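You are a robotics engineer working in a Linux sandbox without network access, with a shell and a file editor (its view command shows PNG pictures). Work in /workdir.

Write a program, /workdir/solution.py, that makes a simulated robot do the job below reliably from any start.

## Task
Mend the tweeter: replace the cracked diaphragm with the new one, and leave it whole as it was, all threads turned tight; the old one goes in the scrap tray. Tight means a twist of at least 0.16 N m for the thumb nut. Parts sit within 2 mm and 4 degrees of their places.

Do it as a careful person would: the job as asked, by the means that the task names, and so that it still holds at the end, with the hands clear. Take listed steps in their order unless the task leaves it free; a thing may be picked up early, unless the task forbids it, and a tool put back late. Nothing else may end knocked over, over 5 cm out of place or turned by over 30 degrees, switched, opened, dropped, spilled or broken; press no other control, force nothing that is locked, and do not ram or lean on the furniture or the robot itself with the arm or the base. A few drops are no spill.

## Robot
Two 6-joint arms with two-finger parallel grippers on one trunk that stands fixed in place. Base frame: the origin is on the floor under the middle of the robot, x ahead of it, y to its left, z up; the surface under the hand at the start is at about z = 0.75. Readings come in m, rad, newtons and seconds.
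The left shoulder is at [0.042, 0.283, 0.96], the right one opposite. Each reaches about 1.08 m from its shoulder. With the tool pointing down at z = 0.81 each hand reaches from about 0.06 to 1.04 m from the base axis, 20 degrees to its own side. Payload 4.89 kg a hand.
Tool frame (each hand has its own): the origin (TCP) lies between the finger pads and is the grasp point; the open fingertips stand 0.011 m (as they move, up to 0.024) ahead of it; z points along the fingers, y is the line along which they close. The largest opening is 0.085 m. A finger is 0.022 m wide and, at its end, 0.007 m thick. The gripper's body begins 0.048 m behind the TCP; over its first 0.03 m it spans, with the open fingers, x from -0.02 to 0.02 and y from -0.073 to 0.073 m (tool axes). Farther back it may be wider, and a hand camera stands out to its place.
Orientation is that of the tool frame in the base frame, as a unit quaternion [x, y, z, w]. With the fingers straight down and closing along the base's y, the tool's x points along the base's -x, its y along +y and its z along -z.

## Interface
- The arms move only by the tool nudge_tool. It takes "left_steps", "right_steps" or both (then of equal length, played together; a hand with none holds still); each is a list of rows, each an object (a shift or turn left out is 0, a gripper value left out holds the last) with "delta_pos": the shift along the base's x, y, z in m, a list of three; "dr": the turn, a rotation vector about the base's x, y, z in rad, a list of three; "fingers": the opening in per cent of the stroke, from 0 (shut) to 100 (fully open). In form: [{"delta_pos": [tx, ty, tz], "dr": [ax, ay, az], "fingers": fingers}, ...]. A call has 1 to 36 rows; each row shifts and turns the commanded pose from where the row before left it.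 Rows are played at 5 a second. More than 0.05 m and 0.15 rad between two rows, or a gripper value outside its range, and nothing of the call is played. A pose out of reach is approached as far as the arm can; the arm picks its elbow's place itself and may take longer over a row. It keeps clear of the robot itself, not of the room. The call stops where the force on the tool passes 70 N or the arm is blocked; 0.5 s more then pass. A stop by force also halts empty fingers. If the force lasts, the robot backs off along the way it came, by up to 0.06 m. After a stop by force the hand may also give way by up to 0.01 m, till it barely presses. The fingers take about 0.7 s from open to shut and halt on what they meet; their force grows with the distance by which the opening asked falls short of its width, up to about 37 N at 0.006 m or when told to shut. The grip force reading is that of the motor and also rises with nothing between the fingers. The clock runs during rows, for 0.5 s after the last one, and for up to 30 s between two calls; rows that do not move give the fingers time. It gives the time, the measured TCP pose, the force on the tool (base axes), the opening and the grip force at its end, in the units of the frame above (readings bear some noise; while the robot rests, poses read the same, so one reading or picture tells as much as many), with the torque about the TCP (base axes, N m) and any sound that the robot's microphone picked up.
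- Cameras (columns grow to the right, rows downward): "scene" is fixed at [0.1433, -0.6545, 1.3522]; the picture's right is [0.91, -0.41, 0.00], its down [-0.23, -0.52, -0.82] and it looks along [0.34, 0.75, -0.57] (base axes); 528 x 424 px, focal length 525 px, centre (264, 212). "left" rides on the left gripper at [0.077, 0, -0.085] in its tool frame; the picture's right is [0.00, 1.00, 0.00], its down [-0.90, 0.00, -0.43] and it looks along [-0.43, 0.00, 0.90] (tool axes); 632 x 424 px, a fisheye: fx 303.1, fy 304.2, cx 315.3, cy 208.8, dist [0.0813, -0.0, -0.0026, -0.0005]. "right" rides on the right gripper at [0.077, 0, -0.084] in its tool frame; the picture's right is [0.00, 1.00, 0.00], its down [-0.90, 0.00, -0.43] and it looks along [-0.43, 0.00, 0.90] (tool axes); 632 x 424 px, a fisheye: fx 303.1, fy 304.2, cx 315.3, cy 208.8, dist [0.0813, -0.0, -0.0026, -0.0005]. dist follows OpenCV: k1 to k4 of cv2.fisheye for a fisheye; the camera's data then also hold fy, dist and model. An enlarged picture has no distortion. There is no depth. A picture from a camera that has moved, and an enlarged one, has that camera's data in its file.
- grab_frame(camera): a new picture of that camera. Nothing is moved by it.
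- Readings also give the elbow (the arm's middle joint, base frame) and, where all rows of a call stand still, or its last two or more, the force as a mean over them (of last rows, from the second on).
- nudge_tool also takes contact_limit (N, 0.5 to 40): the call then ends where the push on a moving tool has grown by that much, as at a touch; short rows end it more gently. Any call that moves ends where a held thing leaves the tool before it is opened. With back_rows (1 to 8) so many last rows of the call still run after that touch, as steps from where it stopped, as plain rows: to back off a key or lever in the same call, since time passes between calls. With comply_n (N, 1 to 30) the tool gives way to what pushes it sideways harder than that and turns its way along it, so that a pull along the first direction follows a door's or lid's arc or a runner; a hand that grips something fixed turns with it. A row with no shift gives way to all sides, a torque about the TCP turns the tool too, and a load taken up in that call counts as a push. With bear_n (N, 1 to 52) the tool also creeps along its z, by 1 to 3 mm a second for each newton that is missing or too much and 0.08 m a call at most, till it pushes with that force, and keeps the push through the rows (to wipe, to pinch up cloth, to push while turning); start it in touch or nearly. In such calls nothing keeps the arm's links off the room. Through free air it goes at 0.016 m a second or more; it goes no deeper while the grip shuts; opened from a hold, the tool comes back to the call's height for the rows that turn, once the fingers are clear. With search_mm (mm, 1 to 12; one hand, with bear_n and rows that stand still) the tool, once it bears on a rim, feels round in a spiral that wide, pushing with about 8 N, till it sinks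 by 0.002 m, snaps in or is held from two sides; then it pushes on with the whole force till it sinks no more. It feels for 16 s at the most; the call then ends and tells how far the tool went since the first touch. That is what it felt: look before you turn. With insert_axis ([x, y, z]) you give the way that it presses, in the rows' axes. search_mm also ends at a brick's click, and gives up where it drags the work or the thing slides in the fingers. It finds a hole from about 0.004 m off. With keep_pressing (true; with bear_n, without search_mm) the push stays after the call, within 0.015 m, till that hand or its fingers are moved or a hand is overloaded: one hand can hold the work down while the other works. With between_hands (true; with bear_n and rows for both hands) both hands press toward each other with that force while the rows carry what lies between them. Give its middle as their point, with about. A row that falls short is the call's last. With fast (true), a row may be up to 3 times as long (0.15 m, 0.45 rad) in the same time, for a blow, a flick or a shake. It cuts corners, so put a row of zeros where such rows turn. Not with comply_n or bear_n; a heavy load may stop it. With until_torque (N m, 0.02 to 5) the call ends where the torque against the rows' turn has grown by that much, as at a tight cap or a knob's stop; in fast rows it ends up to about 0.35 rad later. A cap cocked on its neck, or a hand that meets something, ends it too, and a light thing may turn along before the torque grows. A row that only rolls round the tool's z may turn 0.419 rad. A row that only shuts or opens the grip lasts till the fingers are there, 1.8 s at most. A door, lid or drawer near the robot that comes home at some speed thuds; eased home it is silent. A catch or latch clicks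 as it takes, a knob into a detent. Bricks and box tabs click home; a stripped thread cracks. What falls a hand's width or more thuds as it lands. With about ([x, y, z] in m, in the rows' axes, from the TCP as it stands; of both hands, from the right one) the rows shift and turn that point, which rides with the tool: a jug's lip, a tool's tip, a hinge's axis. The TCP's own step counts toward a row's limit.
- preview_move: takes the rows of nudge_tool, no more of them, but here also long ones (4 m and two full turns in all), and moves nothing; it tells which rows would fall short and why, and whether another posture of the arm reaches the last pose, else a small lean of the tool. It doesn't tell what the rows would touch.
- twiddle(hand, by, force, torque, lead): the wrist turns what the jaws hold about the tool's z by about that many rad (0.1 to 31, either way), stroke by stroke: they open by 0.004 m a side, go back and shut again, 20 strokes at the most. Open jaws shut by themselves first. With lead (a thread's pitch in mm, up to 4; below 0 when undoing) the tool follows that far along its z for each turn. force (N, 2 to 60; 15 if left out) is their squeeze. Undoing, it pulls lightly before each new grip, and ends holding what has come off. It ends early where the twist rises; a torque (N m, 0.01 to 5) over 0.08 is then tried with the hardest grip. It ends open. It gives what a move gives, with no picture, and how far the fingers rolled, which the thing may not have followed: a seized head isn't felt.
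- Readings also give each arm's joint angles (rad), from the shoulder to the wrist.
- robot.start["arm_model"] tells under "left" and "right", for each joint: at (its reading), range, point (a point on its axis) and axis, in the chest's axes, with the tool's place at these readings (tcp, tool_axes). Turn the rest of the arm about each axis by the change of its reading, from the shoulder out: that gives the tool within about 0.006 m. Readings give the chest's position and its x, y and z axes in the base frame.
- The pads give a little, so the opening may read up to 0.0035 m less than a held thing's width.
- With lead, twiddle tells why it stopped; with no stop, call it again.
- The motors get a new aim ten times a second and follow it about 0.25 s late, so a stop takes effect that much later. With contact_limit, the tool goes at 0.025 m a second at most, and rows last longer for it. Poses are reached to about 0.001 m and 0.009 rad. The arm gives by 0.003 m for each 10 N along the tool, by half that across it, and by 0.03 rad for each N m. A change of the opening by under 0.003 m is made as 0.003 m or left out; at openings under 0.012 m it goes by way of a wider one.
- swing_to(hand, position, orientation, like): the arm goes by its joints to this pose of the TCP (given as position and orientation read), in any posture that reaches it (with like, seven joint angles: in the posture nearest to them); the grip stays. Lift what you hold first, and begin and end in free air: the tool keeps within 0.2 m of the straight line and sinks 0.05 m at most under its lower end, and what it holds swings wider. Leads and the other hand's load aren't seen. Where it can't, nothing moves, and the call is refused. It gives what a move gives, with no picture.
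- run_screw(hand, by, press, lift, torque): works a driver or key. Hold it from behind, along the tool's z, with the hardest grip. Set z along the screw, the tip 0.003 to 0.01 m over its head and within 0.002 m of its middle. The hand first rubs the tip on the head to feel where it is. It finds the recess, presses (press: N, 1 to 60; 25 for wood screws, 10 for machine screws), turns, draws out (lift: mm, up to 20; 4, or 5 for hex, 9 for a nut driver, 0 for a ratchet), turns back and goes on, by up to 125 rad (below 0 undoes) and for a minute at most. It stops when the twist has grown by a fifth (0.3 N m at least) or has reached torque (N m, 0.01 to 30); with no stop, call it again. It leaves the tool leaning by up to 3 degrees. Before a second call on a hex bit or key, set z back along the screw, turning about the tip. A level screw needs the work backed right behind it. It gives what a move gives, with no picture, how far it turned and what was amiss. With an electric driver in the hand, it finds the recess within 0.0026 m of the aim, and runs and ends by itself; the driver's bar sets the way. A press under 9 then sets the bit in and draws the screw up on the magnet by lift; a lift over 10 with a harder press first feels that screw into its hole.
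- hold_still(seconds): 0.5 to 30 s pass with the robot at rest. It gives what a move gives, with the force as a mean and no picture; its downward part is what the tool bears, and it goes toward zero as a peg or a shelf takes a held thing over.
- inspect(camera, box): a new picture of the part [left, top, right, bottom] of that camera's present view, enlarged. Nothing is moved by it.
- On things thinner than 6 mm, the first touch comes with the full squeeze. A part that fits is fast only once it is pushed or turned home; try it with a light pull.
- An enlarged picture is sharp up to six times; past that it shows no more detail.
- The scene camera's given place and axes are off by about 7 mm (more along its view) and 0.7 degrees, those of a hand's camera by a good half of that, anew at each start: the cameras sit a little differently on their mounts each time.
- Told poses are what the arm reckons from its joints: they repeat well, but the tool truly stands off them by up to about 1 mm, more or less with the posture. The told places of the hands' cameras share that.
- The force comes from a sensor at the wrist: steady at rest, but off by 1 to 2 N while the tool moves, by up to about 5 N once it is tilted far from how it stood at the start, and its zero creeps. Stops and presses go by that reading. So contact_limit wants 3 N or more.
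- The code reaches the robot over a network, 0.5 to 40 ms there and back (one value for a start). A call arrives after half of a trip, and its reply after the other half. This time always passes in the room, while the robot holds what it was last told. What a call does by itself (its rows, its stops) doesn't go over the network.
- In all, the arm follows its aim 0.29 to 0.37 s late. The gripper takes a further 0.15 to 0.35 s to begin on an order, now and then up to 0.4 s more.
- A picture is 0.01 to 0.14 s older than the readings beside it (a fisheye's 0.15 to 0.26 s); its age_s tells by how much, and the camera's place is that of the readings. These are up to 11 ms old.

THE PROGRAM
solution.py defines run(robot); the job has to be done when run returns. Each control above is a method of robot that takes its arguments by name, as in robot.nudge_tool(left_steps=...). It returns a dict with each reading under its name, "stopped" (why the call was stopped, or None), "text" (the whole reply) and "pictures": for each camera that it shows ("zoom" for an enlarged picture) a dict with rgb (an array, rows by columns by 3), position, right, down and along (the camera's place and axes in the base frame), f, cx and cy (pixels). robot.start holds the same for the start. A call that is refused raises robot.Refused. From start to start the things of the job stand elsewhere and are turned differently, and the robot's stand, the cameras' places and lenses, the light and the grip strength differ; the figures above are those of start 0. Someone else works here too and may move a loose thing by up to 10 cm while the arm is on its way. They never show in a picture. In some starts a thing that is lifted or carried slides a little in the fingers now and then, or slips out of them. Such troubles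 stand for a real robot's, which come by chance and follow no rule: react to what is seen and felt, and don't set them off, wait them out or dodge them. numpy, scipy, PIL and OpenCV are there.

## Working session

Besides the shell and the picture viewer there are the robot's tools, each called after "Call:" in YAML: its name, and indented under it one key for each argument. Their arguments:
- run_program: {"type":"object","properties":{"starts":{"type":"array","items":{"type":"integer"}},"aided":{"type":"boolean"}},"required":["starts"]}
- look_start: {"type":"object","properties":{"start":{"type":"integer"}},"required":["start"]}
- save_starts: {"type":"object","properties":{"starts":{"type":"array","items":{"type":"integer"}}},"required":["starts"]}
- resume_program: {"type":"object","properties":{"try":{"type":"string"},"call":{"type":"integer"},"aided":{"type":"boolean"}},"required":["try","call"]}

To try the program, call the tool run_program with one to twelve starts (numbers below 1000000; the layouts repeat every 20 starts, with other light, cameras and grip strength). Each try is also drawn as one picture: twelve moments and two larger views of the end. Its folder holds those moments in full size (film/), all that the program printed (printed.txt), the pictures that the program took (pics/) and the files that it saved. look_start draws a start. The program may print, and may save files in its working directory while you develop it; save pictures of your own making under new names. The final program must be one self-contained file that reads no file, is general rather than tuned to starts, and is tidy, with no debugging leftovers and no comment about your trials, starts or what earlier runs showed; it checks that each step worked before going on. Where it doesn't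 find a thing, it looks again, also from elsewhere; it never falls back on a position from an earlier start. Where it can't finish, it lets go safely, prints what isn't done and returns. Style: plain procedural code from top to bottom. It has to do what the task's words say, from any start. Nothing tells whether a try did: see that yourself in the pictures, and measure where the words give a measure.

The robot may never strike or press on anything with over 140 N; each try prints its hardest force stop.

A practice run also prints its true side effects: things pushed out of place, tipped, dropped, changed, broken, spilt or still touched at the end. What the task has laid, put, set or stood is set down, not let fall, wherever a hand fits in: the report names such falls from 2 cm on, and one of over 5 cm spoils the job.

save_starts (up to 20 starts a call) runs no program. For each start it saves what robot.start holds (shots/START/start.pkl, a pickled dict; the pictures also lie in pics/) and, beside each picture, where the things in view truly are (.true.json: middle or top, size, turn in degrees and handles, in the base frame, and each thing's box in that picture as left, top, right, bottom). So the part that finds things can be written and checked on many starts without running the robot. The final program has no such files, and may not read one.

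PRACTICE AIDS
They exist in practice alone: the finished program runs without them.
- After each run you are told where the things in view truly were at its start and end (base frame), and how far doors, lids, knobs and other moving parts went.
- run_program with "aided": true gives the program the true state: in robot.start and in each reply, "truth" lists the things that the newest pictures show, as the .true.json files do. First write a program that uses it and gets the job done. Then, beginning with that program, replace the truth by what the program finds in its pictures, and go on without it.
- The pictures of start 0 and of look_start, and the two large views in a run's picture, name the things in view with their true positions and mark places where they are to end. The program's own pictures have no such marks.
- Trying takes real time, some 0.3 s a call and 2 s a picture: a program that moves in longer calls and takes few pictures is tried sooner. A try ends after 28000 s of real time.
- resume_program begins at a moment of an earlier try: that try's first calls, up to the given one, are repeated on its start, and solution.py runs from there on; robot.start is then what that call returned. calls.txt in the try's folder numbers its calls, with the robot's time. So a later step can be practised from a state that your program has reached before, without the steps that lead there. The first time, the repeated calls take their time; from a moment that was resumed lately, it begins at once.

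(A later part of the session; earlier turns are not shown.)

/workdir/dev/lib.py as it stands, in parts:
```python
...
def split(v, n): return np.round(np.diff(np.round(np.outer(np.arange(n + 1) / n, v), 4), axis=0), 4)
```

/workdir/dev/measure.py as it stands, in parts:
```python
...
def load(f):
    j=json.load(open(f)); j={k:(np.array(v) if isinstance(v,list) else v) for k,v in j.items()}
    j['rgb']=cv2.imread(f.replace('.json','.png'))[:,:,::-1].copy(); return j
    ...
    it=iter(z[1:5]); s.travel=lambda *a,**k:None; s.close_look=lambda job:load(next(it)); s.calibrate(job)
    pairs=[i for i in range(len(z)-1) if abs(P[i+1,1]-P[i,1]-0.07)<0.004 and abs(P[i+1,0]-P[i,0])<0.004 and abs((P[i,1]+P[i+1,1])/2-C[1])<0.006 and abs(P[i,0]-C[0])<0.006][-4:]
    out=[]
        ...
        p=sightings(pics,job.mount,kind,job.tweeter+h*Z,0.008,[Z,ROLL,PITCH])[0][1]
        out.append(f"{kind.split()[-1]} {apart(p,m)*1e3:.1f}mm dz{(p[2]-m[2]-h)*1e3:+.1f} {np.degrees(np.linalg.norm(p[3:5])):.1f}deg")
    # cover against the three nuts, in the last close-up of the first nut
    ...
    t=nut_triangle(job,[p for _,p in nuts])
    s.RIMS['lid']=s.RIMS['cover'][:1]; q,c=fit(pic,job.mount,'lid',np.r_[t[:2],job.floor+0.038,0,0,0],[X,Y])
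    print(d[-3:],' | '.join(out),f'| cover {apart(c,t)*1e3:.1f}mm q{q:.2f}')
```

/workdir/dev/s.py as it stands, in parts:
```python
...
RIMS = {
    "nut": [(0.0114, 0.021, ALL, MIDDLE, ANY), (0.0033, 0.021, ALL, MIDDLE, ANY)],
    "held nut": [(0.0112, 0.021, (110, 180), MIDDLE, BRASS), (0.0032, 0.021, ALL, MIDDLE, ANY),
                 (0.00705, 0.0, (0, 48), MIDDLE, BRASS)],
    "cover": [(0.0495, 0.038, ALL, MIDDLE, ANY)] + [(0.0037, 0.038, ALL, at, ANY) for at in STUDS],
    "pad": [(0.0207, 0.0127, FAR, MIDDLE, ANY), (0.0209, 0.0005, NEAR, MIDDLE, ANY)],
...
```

View /workdir/pics/layers032.png

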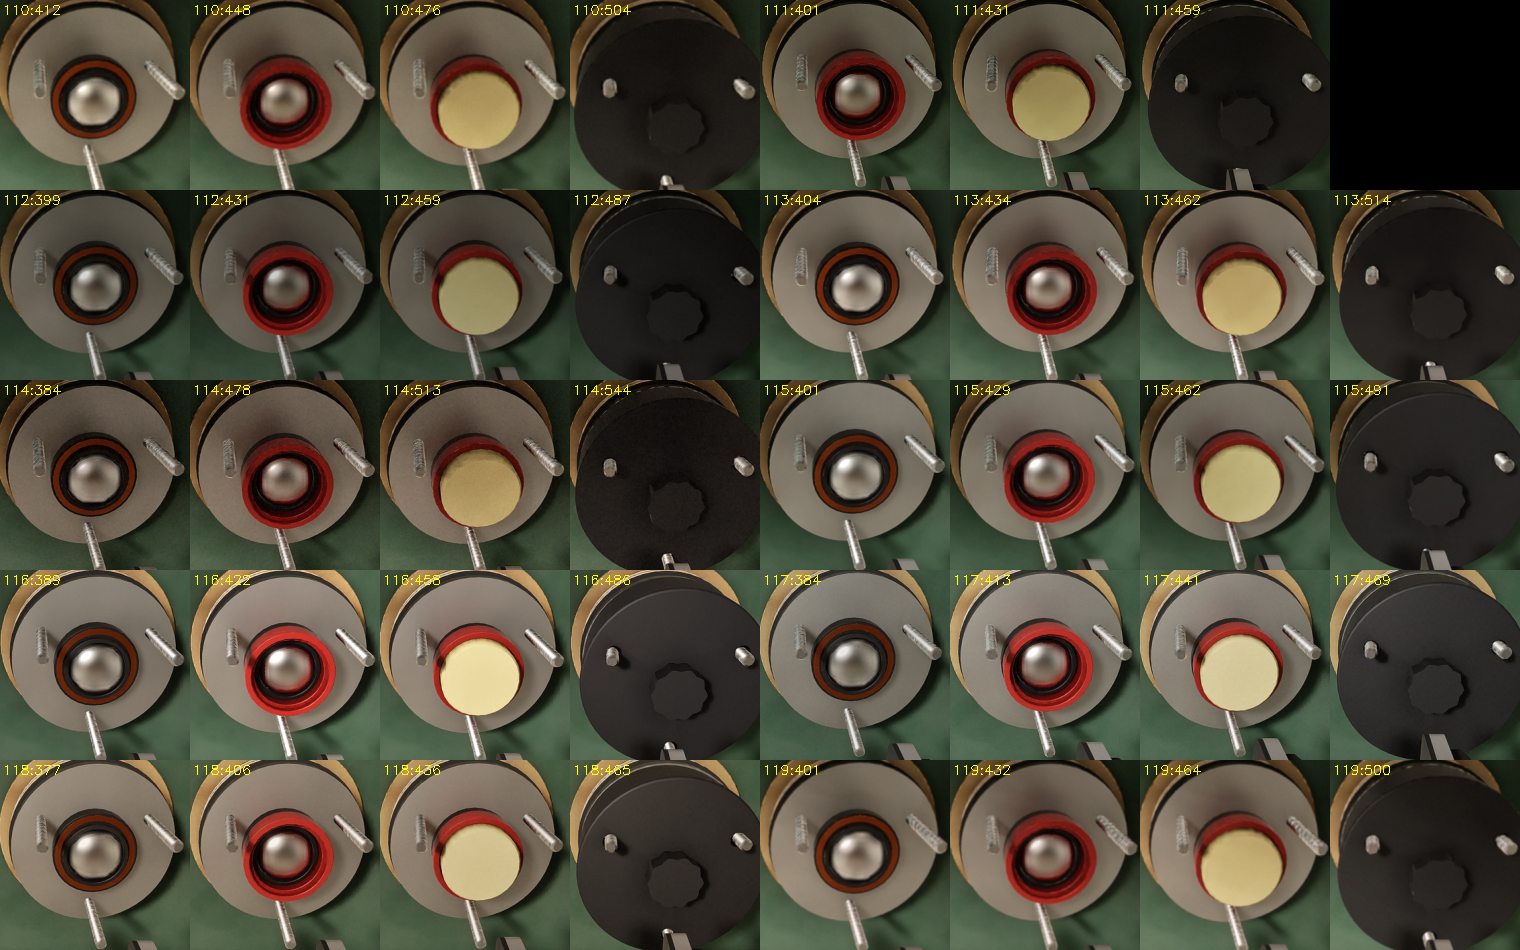

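```bash
cd /workdir; sed -i 's/<0.006 and abs(P\[i,0\]-C\[0\])<0.006\]/<0.009 and abs(P[i,0]-C[0])<0.009]/; s/abs(P\[i+1,1\]-P\[i,1\]-0.07)<0.004 and abs(P\[i+1,0\]-P\[i,0\])<0.004/abs(P[i+1,1]-P[i,1]-0.07)<0.007 and abs(P[i+1,0]-P[i,0])<0.007/' dev/measure.py
python - <<'E'
s=open('/workdir/dev/measure.py').read()
s=s.replace("    s.RIMS['lid']","    if t is None: print(d[-3:],' | '.join(out),'| cover n/a',len(nuts)); continue\n    s.RIMS['lid']").replace("out.append(f\"{kind","out.append(f\"#{z[i+1].split('/')[-1][:3]} {kind")
open('/workdir/dev/measure.py','w').write(s)
E
python dev/measure.py '032_*'; python dev/measure.py '031_start10[034]'
for s in 114 116 119; do python - $s <<'E'
import sys,glob,json,numpy as np
d=f'/workdir/runs/032_start{sys.argv[1]}/pics/'
fs=sorted(glob.glob(d+'*.json')); o=[]
for k,f in enumerate(fs):
    n=f.split('/')[-1]
    if 'left' in n and 380<int(n[:3])<700:
        o+=[fs[k-1],f]+fs[k+1:k+5]
print(sys.argv[1],[(f.split('/')[-1][:-5],np.round(np.array(json.load(open(f))['position'])[:2]+[0.077,0],3).tolist()) for f in o])
E
done
```

```text
110 #414 diaphragm 0.6mm dz-0.1 2.9deg | #450 ring 1.0mm dz-0.9 3.3deg | #478 pad 1.3mm dz+0.0 3.8deg | cover 0.5mm q0.59
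111 #375 diaphragm 0.5mm dz+0.6 2.7deg | #403 ring 1.3mm dz+0.2 2.7deg | #433 pad 1.4mm dz+1.2 3.2deg | cover n/a 0
112 #401 diaphragm 0.2mm dz-0.1 3.3deg | #433 ring 0.2mm dz-0.3 2.1deg | #461 pad 0.9mm dz+0.2 0.7deg | cover 0.9mm q0.58
113 #406 diaphragm 0.4mm dz+0.7 2.6deg | #436 ring 1.0mm dz-0.1 3.0deg | #464 pad 2.6mm dz+3.1 6.1deg | cover n/a 0
114 #386 diaphragm 0.6mm dz+0.3 2.7deg | #480 ring 0.4mm dz+0.0 3.1deg | #515 pad 1.2mm dz+0.9 1.1deg | cover 0.3mm q0.59
115 #403 diaphragm 0.8mm dz-0.1 2.9deg | #432 ring 0.7mm dz-0.2 2.6deg | #464 pad 1.4mm dz+0.1 0.6deg | cover 0.9mm q0.57
116 #391 diaphragm 0.3mm dz+0.1 0.9deg | #424 ring 0.8mm dz+0.4 2.2deg | #460 pad 1.6mm dz+0.4 3.3deg | cover 0.9mm q0.68
117 #386 diaphragm 0.5mm dz-0.3 0.9deg | #415 ring 0.7mm dz+0.2 1.9deg | #443 pad 0.8mm dz+0.4 0.9deg | cover 0.1mm q0.60
118 #379 diaphragm 0.2mm dz+0.2 1.3deg | #408 ring 0.9mm dz+0.3 1.0deg | #439 pad 1.7mm dz+0.4 1.2deg | cover 0.8mm q0.61
119 #403 diaphragm 0.5mm dz+0.1 2.1deg | #434 ring 0.7mm dz-0.6 3.5deg | #466 pad 0.9mm dz+0.8 3.4deg | cover 0.3mm q0.60
100 #408 diaphragm 0.5mm dz+0.4 0.9deg | #440 ring 0.4mm dz-0.1 0.3deg | #468 pad 1.2mm dz-0.4 4.3deg | cover 0.5mm q0.71
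103 #386 diaphragm 0.5mm dz-0.3 1.7deg | #445 ring 0.6mm dz+0.0 3.2deg | #473 pad 1.8mm dz+1.6 10.3deg | cover 0.1mm q0.65
104 #380 diaphragm 0.9mm dz-1.1 2.7deg | #415 ring 0.4mm dz-0.6 2.3deg | #446 pad 1.0mm dz-0.0 4.4deg | cover 0.5mm q0.64
114 [('393_zoom', [0.34, 0.401]), ('404_left', [0.342, 0.4]), ('407_zoom', [0.287, 0.358]), ('410_zoom', [0.287, 0.429]), ('416_left', [0.343, 0.13]), ('420_zoom', [0.288, 0.396]), ('410_zoom', [0.287, 0.429]), ('416_left', [0.343, 0.13]), ('420_zoom', [0.288, 0.396]), ('432_zoom', [0.43, 0.02]), ('440_zoom', [0.342, 0.131]), ('442_zoom', [0.404, 0.02])]
116 [('588_zoom', [0.328, 0.084]), ('600_left', [0.33, 0.086]), ('603_zoom', [0.422, 0.042]), ('605_zoom', [0.423, 0.112]), ('609_zoom', [0.374, 0.262]), ('611_zoom', [0.425, 0.076])]
119 [('508_zoom', [0.322, -0.033]), ('523_left', [0.322, -0.032]), ('526_zoom', [0.357, -0.111]), ('528_zoom', [0.358, -0.042]), ('532_zoom', [0.38, 0.081]), ('534_zoom', [0.358, -0.077])]
```

```bash
cd /workdir; cat > solution.py <<'E'
def run(robot):
    r = robot.inspect(camera="left", box=[165, 70, 465, 370])
    for t in r["truth"]:
        if t["name"] in ("damping pad", "spacer ring", "new diaphragm", "tweeter magnet"):
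            print(t["name"], t.get("centre"), t.get("foot_top_z"), "tilt", t.get("tilt"), "yaw", t.get("yaw"))
E
```

```text
(no output)
```

Call:
resume_program:
  try: "032_start113"
  call: 464
  aided: true

```text
start 113: the program ran to its end; ended at 668 s after 1 calls; force stops 0; side effects: none; picture: runs/033_start113/film.png
truly, at the start (base frame, m): new diaphragm middle [0.387, 0.002, 0.768], turned -90.0 degrees; tweeter cover middle [0.342, 0.13, 0.822], turned -90.0 degrees; thumb nut middle [0.379, 0.13, 0.846], turned -90.0 degrees; thumb nut middle [0.324, 0.162, 0.846], turned -90.0 degrees; thumb nut middle [0.324, 0.098, 0.846], turned -90.0 degrees; scrap tray top [0.327, -0.115, 0.764], turned -90.0 degrees; paper roll middle [0.525, 0.305, 0.778], turned 180.0 degrees; staple strip middle [0.53, 0.39, 0.755], turned -90.0 degrees; pencil middle [0.59, 0.475, 0.753], turned -90.0 degrees; tweeter leaflet middle [0.563, -0.005, 0.881], turned -89.0 degrees; heavy stapler lever middle [0.787, 0.335, 0.954], turned to -0.0 degrees (shut 0.0, open 32.0); pencil middle [0.59, 0.499, 0.753], turned -90.0 degrees; pencil middle [0.59, 0.523, 0.753], turned -90.0 degrees; pencil middle [0.59, 0.547, 0.753], turned -90.0 degrees; adding machine minus key middle [0.733, -0.157, 0.793], slid to -0.0 (shut 0.0, open 0.003); adding machine six key middle [0.733, -0.129, 0.793], slid to -0.0 (shut 0.0, open 0.003)
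truly, at the end (base frame, m): new diaphragm middle [0.342, 0.13, 0.806], turned -90.0 degrees; tweeter cover middle [0.342, 0.13, 0.822], turned -90.0 degrees; thumb nut middle [0.321, 0.017, 0.77], turned -101.0 degrees; thumb nut middle [0.278, -0.014, 0.77], turned -122.0 degrees; thumb nut middle [0.274, 0.04, 0.77], turned -100.0 degrees; cracked diaphragm middle [0.321, -0.114, 0.772], turned -90.0 degrees; scrap tray top [0.327, -0.115, 0.764], turned -90.0 degrees; tweeter magnet middle [0.342, 0.13, 0.804], turned -90.0 degrees; repair work board middle [0.342, 0.13, 0.758], turned -90.0 degrees; tweeter leaflet middle [0.563, -0.005, 0.881], turned -89.0 degrees; scrap tray middle [0.327, -0.115, 0.772], turned -90.0 degrees; paper roll middle [0.525, 0.305, 0.778], turned 180.0 degrees; staple strip middle [0.53, 0.39, 0.755], turned -90.0 degrees; wad of receipts middle [0.38, -0.67, 0.754], turned -76.0 degrees; letter middle [0.568, -0.35, 0.752], turned -178.0 degrees; letter middle [0.568, -0.35, 0.751], turned 180.0 degrees
truly, parts that move: heavy stapler lever turns from 0 (shut) to 32 (open) degrees: -0 at the start, -0 to -0 on the way, -0 at the end; adding machine minus key slides from 0 (shut) to 3 (open) mm: -0 at the start, -0 to -0 on the way, -0 at the end; adding machine six key slides from 0 (shut) to 3 (open) mm: -0 at the start, -0 to -0 on the way, -0 at the end; adding machine five key slides from 0 (shut) to 3 (open) mm: -0 at the start, -0 to -0 on the way, -0 at the end; adding machine clear key slides from 0 (shut) to 3 (open) mm: -0 at the start, -0 to -0 on the way, -0 at the end; adding machine nine key slides from 0 (shut) to 3 (open) mm: -0 at the start, -0 to -0 on the way, -0 at the end; adding machine four key slides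 from 0 (shut) to 3 (open) mm: -0 at the start, -0 to -0 on the way, -0 at the end; adding machine seven key slides from 0 (shut) to 3 (open) mm: -0 at the start, -0 to -0 on the way, -0 at the end
new diaphragm [0.342, 0.13, 0.806] [0.798, 0.815] tilt 0 yaw -90.0
tweeter magnet [0.342, 0.13, 0.804] [0.76, 0.848] tilt 0 yaw -90.0
```

Call:
resume_program:
  try: "031_start103"
  call: 473
  aided: true

```text
start 103: the program ran to its end; ended at 666 s after 1 calls; force stops 0; side effects: hd nut1 is still touched; picture: runs/034_start103/film.png
truly, at the start (base frame, m): new diaphragm middle [0.487, 0.052, 0.768], turned -90.0 degrees; tweeter cover middle [0.442, 0.18, 0.822], turned -90.0 degrees; thumb nut middle [0.479, 0.18, 0.846], turned -90.0 degrees; thumb nut middle [0.424, 0.212, 0.846], turned -90.0 degrees; thumb nut middle [0.424, 0.148, 0.846], turned -90.0 degrees; scrap tray top [0.427, -0.065, 0.764], turned -90.0 degrees; paper roll middle [0.625, 0.355, 0.778], turned 180.0 degrees; scrap tray middle [0.427, -0.065, 0.772], turned -90.0 degrees; staple strip middle [0.63, 0.44, 0.755], turned -90.0 degrees; tweeter leaflet middle [0.66, 0.097, 0.881], turned -88.0 degrees; heavy stapler lever middle [0.887, 0.385, 0.954], turned to -0.0 degrees (shut 0.0, open 32.0); pencil middle [0.69, 0.525, 0.753], turned -90.0 degrees; pencil middle [0.69, 0.549, 0.753], turned -90.0 degrees; adding machine total key middle [0.779, -0.079, 0.781], slid to -0.0 (shut 0.0, open 0.003); pencil middle [0.69, 0.573, 0.753], turned -90.0 degrees; pencil middle [0.69, 0.597, 0.753], turned -90.0 degrees
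truly, at the end (base frame, m): new diaphragm middle [0.443, 0.18, 0.806], turned -90.0 degrees; tweeter cover middle [0.443, 0.18, 0.822], turned -90.0 degrees; thumb nut middle [0.48, 0.18, 0.866], turned -172.0 degrees; thumb nut middle [0.382, 0.032, 0.77], turned 157.0 degrees; thumb nut middle [0.374, 0.09, 0.77], turned -158.0 degrees; cracked diaphragm middle [0.422, -0.064, 0.772], turned -96.0 degrees; scrap tray top [0.427, -0.065, 0.764], turned -90.0 degrees; tweeter magnet middle [0.443, 0.18, 0.804], turned -90.0 degrees; repair work board middle [0.442, 0.18, 0.758], turned -90.0 degrees; tweeter leaflet middle [0.66, 0.097, 0.881], turned -88.0 degrees; paper roll middle [0.625, 0.355, 0.778], turned 180.0 degrees; scrap tray middle [0.427, -0.065, 0.772], turned -90.0 degrees; staple strip middle [0.63, 0.44, 0.755], turned -90.0 degrees; wad of receipts middle [0.48, -0.62, 0.754], turned -76.0 degrees; adding machine zero key middle [0.779, -0.051, 0.781], slid to -0.0 (shut 0.0, open 0.003); adding machine one key middle [0.806, -0.023, 0.787], slid to -0.0 (shut 0.0, open 0.003)
truly, parts that move: heavy stapler lever turns from 0 (shut) to 32 (open) degrees: -0 at the start, -0 to -0 on the way, -0 at the end; adding machine total key slides from 0 (shut) to 3 (open) mm: -0 at the start, -0 to -0 on the way, -0 at the end; adding machine three key slides from 0 (shut) to 3 (open) mm: -0 at the start, -0 to -0 on the way, -0 at the end; adding machine plus key slides from 0 (shut) to 3 (open) mm: -0 at the start, -0 to -0 on the way, -0 at the end; adding machine six key slides from 0 (shut) to 3 (open) mm: -0 at the start, -0 to -0 on the way, -0 at the end; adding machine minus key slides from 0 (shut) to 3 (open) mm: -0 at the start, -0 to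 -0 on the way, -0 at the end; adding machine zero key slides from 0 (shut) to 3 (open) mm: -0 at the start, -0 to -0 on the way, -0 at the end; adding machine one key slides from 0 (shut) to 3 (open) mm: -0 at the start, -0 to -0 on the way, -0 at the end
new diaphragm [0.443, 0.18, 0.806] [0.798, 0.815] tilt 0 yaw -90.0
tweeter magnet [0.443, 0.18, 0.804] [0.76, 0.848] tilt 0 yaw -90.0
```

```bash
cd /workdir; cp dev/s.py solution.py; cmp solution.py runs/032_start119/solution.py && echo restored
```

```text
restored
```

```bash
cd /workdir; python - <<'E'
import glob
for d,n in (('032_start113','464'),('031_start103','473'),('032_start110','478')):
    z=[f.split('/')[-1][:3] for f in sorted(glob.glob(f'runs/{d}/pics/*zoom.json'))]
    c=[l.split() for l in open(f'runs/{d}/calls.txt') if 'inspect' in l]
    print(d,len(z),len(c),c[z.index(n)])
E
cat > solution.py <<'E'
def run(robot):
    r = robot.inspect(camera="left", box=[165, 70, 465, 370])
    for t in r["truth"]:
        if t["name"] in ("damping pad", "spacer ring", "new diaphragm", "tweeter magnet"):
            print(t["name"], t.get("centre"), t.get("foot_top_z"), "tilt", t.get("tilt"), "yaw", t.get("yaw"))
E
```

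```text
032_start113 70 70 ['417', '601.7', 's', 'inspect']
031_start103 78 78 ['425', '605.8', 's', 'inspect']
032_start110 69 69 ['430', '601.2', 's', 'inspect']
```

Call:
resume_program:
  try: "032_start113"
  call: 417
  aided: true

```text
start 113: the program ran to its end; ended at 602 s after 1 calls; force stops 0; side effects: none; picture: runs/035_start113/film.png
truly, at the start (base frame, m): new diaphragm middle [0.387, 0.002, 0.768], turned -90.0 degrees; tweeter cover middle [0.342, 0.13, 0.822], turned -90.0 degrees; thumb nut middle [0.379, 0.13, 0.846], turned -90.0 degrees; thumb nut middle [0.324, 0.162, 0.846], turned -90.0 degrees; thumb nut middle [0.324, 0.098, 0.846], turned -90.0 degrees; scrap tray top [0.327, -0.115, 0.764], turned -90.0 degrees; paper roll middle [0.525, 0.305, 0.778], turned 180.0 degrees; staple strip middle [0.53, 0.39, 0.755], turned -90.0 degrees; pencil middle [0.59, 0.475, 0.753], turned -90.0 degrees; tweeter leaflet middle [0.563, -0.005, 0.881], turned -89.0 degrees; heavy stapler lever middle [0.787, 0.335, 0.954], turned to -0.0 degrees (shut 0.0, open 32.0); pencil middle [0.59, 0.499, 0.753], turned -90.0 degrees; pencil middle [0.59, 0.523, 0.753], turned -90.0 degrees; pencil middle [0.59, 0.547, 0.753], turned -90.0 degrees; adding machine minus key middle [0.733, -0.157, 0.793], slid to -0.0 (shut 0.0, open 0.003); adding machine six key middle [0.733, -0.129, 0.793], slid to -0.0 (shut 0.0, open 0.003)
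truly, at the end (base frame, m): new diaphragm middle [0.342, 0.13, 0.806], turned -90.0 degrees; spacer ring middle [0.342, 0.13, 0.815], turned -89.0 degrees; damping pad middle [0.342, 0.13, 0.824], turned -89.0 degrees; tweeter cover middle [0.341, 0.28, 0.784], turned -90.0 degrees; thumb nut middle [0.321, 0.017, 0.77], turned -101.0 degrees; thumb nut middle [0.278, -0.014, 0.77], turned -122.0 degrees; thumb nut middle [0.274, 0.04, 0.77], turned -100.0 degrees; cracked diaphragm middle [0.321, -0.114, 0.772], turned -90.0 degrees; scrap tray top [0.327, -0.115, 0.764], turned -90.0 degrees; tweeter magnet middle [0.342, 0.13, 0.804], turned -90.0 degrees; repair work board middle [0.342, 0.13, 0.758], turned -90.0 degrees; paper roll middle [0.525, 0.305, 0.778], turned 180.0 degrees; tweeter leaflet middle [0.563, -0.005, 0.881], turned -89.0 degrees; scrap tray middle [0.327, -0.115, 0.772], turned -90.0 degrees; staple strip middle [0.53, 0.39, 0.755], turned -90.0 degrees; wad of receipts middle [0.38, -0.67, 0.754], turned -76.0 degrees
truly, parts that move: heavy stapler lever turns from 0 (shut) to 32 (open) degrees: -0 at the start, -0 to -0 on the way, -0 at the end; adding machine minus key slides from 0 (shut) to 3 (open) mm: -0 at the start, -0 to -0 on the way, -0 at the end; adding machine six key slides from 0 (shut) to 3 (open) mm: -0 at the start, -0 to -0 on the way, -0 at the end; adding machine five key slides from 0 (shut) to 3 (open) mm: -0 at the start, -0 to -0 on the way, -0 at the end; adding machine clear key slides from 0 (shut) to 3 (open) mm: -0 at the start, -0 to -0 on the way, -0 at the end; adding machine nine key slides from 0 (shut) to 3 (open) mm: -0 at the start, -0 to -0 on the way, -0 at the end; adding machine four key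 slides from 0 (shut) to 3 (open) mm: -0 at the start, -0 to -0 on the way, -0 at the end; adding machine seven key slides from 0 (shut) to 3 (open) mm: -0 at the start, -0 to -0 on the way, -0 at the end
new diaphragm [0.342, 0.13, 0.806] [0.798, 0.815] tilt 0 yaw -90.0
spacer ring [0.342, 0.13, 0.815] [0.808, 0.822] tilt 0 yaw -89.0
damping pad [0.342, 0.13, 0.824] [0.818, 0.831] tilt 0 yaw -89.0
tweeter magnet [0.342, 0.13, 0.804] [0.76, 0.848] tilt 0 yaw -90.0
```

Call:
resume_program:
  try: "031_start103"
  call: 425
  aided: true

```text
start 103: the program ran to its end; ended at 606 s after 1 calls; force stops 0; side effects: none; picture: runs/036_start103/film.png
truly, at the start (base frame, m): new diaphragm middle [0.487, 0.052, 0.768], turned -90.0 degrees; tweeter cover middle [0.442, 0.18, 0.822], turned -90.0 degrees; thumb nut middle [0.479, 0.18, 0.846], turned -90.0 degrees; thumb nut middle [0.424, 0.212, 0.846], turned -90.0 degrees; thumb nut middle [0.424, 0.148, 0.846], turned -90.0 degrees; scrap tray top [0.427, -0.065, 0.764], turned -90.0 degrees; paper roll middle [0.625, 0.355, 0.778], turned 180.0 degrees; scrap tray middle [0.427, -0.065, 0.772], turned -90.0 degrees; staple strip middle [0.63, 0.44, 0.755], turned -90.0 degrees; tweeter leaflet middle [0.66, 0.097, 0.881], turned -88.0 degrees; heavy stapler lever middle [0.887, 0.385, 0.954], turned to -0.0 degrees (shut 0.0, open 32.0); pencil middle [0.69, 0.525, 0.753], turned -90.0 degrees; pencil middle [0.69, 0.549, 0.753], turned -90.0 degrees; adding machine total key middle [0.779, -0.079, 0.781], slid to -0.0 (shut 0.0, open 0.003); pencil middle [0.69, 0.573, 0.753], turned -90.0 degrees; pencil middle [0.69, 0.597, 0.753], turned -90.0 degrees
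truly, at the end (base frame, m): new diaphragm middle [0.443, 0.18, 0.806], turned -90.0 degrees; spacer ring middle [0.443, 0.18, 0.815], turned -111.0 degrees; damping pad middle [0.442, 0.18, 0.824], turned -90.0 degrees; tweeter cover middle [0.441, 0.33, 0.784], turned -90.0 degrees; thumb nut middle [0.422, 0.066, 0.77], turned -158.0 degrees; thumb nut middle [0.382, 0.032, 0.77], turned 157.0 degrees; thumb nut middle [0.374, 0.09, 0.77], turned -158.0 degrees; cracked diaphragm middle [0.422, -0.064, 0.772], turned -96.0 degrees; scrap tray top [0.427, -0.065, 0.764], turned -90.0 degrees; tweeter magnet middle [0.443, 0.18, 0.804], turned -90.0 degrees; repair work board middle [0.442, 0.18, 0.758], turned -90.0 degrees; tweeter leaflet middle [0.66, 0.097, 0.881], turned -88.0 degrees; paper roll middle [0.625, 0.355, 0.778], turned 180.0 degrees; scrap tray middle [0.427, -0.065, 0.772], turned -90.0 degrees; staple strip middle [0.63, 0.44, 0.755], turned -90.0 degrees; wad of receipts middle [0.48, -0.62, 0.754], turned -76.0 degrees
truly, parts that move: heavy stapler lever turns from 0 (shut) to 32 (open) degrees: -0 at the start, -0 to -0 on the way, -0 at the end; adding machine total key slides from 0 (shut) to 3 (open) mm: -0 at the start, -0 to -0 on the way, -0 at the end; adding machine three key slides from 0 (shut) to 3 (open) mm: -0 at the start, -0 to -0 on the way, -0 at the end; adding machine plus key slides from 0 (shut) to 3 (open) mm: -0 at the start, -0 to -0 on the way, -0 at the end; adding machine six key slides from 0 (shut) to 3 (open) mm: -0 at the start, -0 to -0 on the way, -0 at the end; adding machine minus key slides from 0 (shut) to 3 (open) mm: -0 at the start, -0 to -0 on the way, -0 at the end
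new diaphragm [0.443, 0.18, 0.806] [0.798, 0.815] tilt 0 yaw -90.0
spacer ring [0.443, 0.18, 0.815] [0.808, 0.822] tilt 0 yaw -111.0
damping pad [0.442, 0.18, 0.824] [0.818, 0.831] tilt 0 yaw -90.0
tweeter magnet [0.443, 0.18, 0.804] [0.76, 0.848] tilt 0 yaw -90.0
```

```bash
cd /workdir; cp dev/s.py solution.py; cmp solution.py runs/032_start119/solution.py && echo restored; grep -c "" solution.py; grep -n "truth\|open(\|pickle" solution.py
```

```text
restored
1076
```

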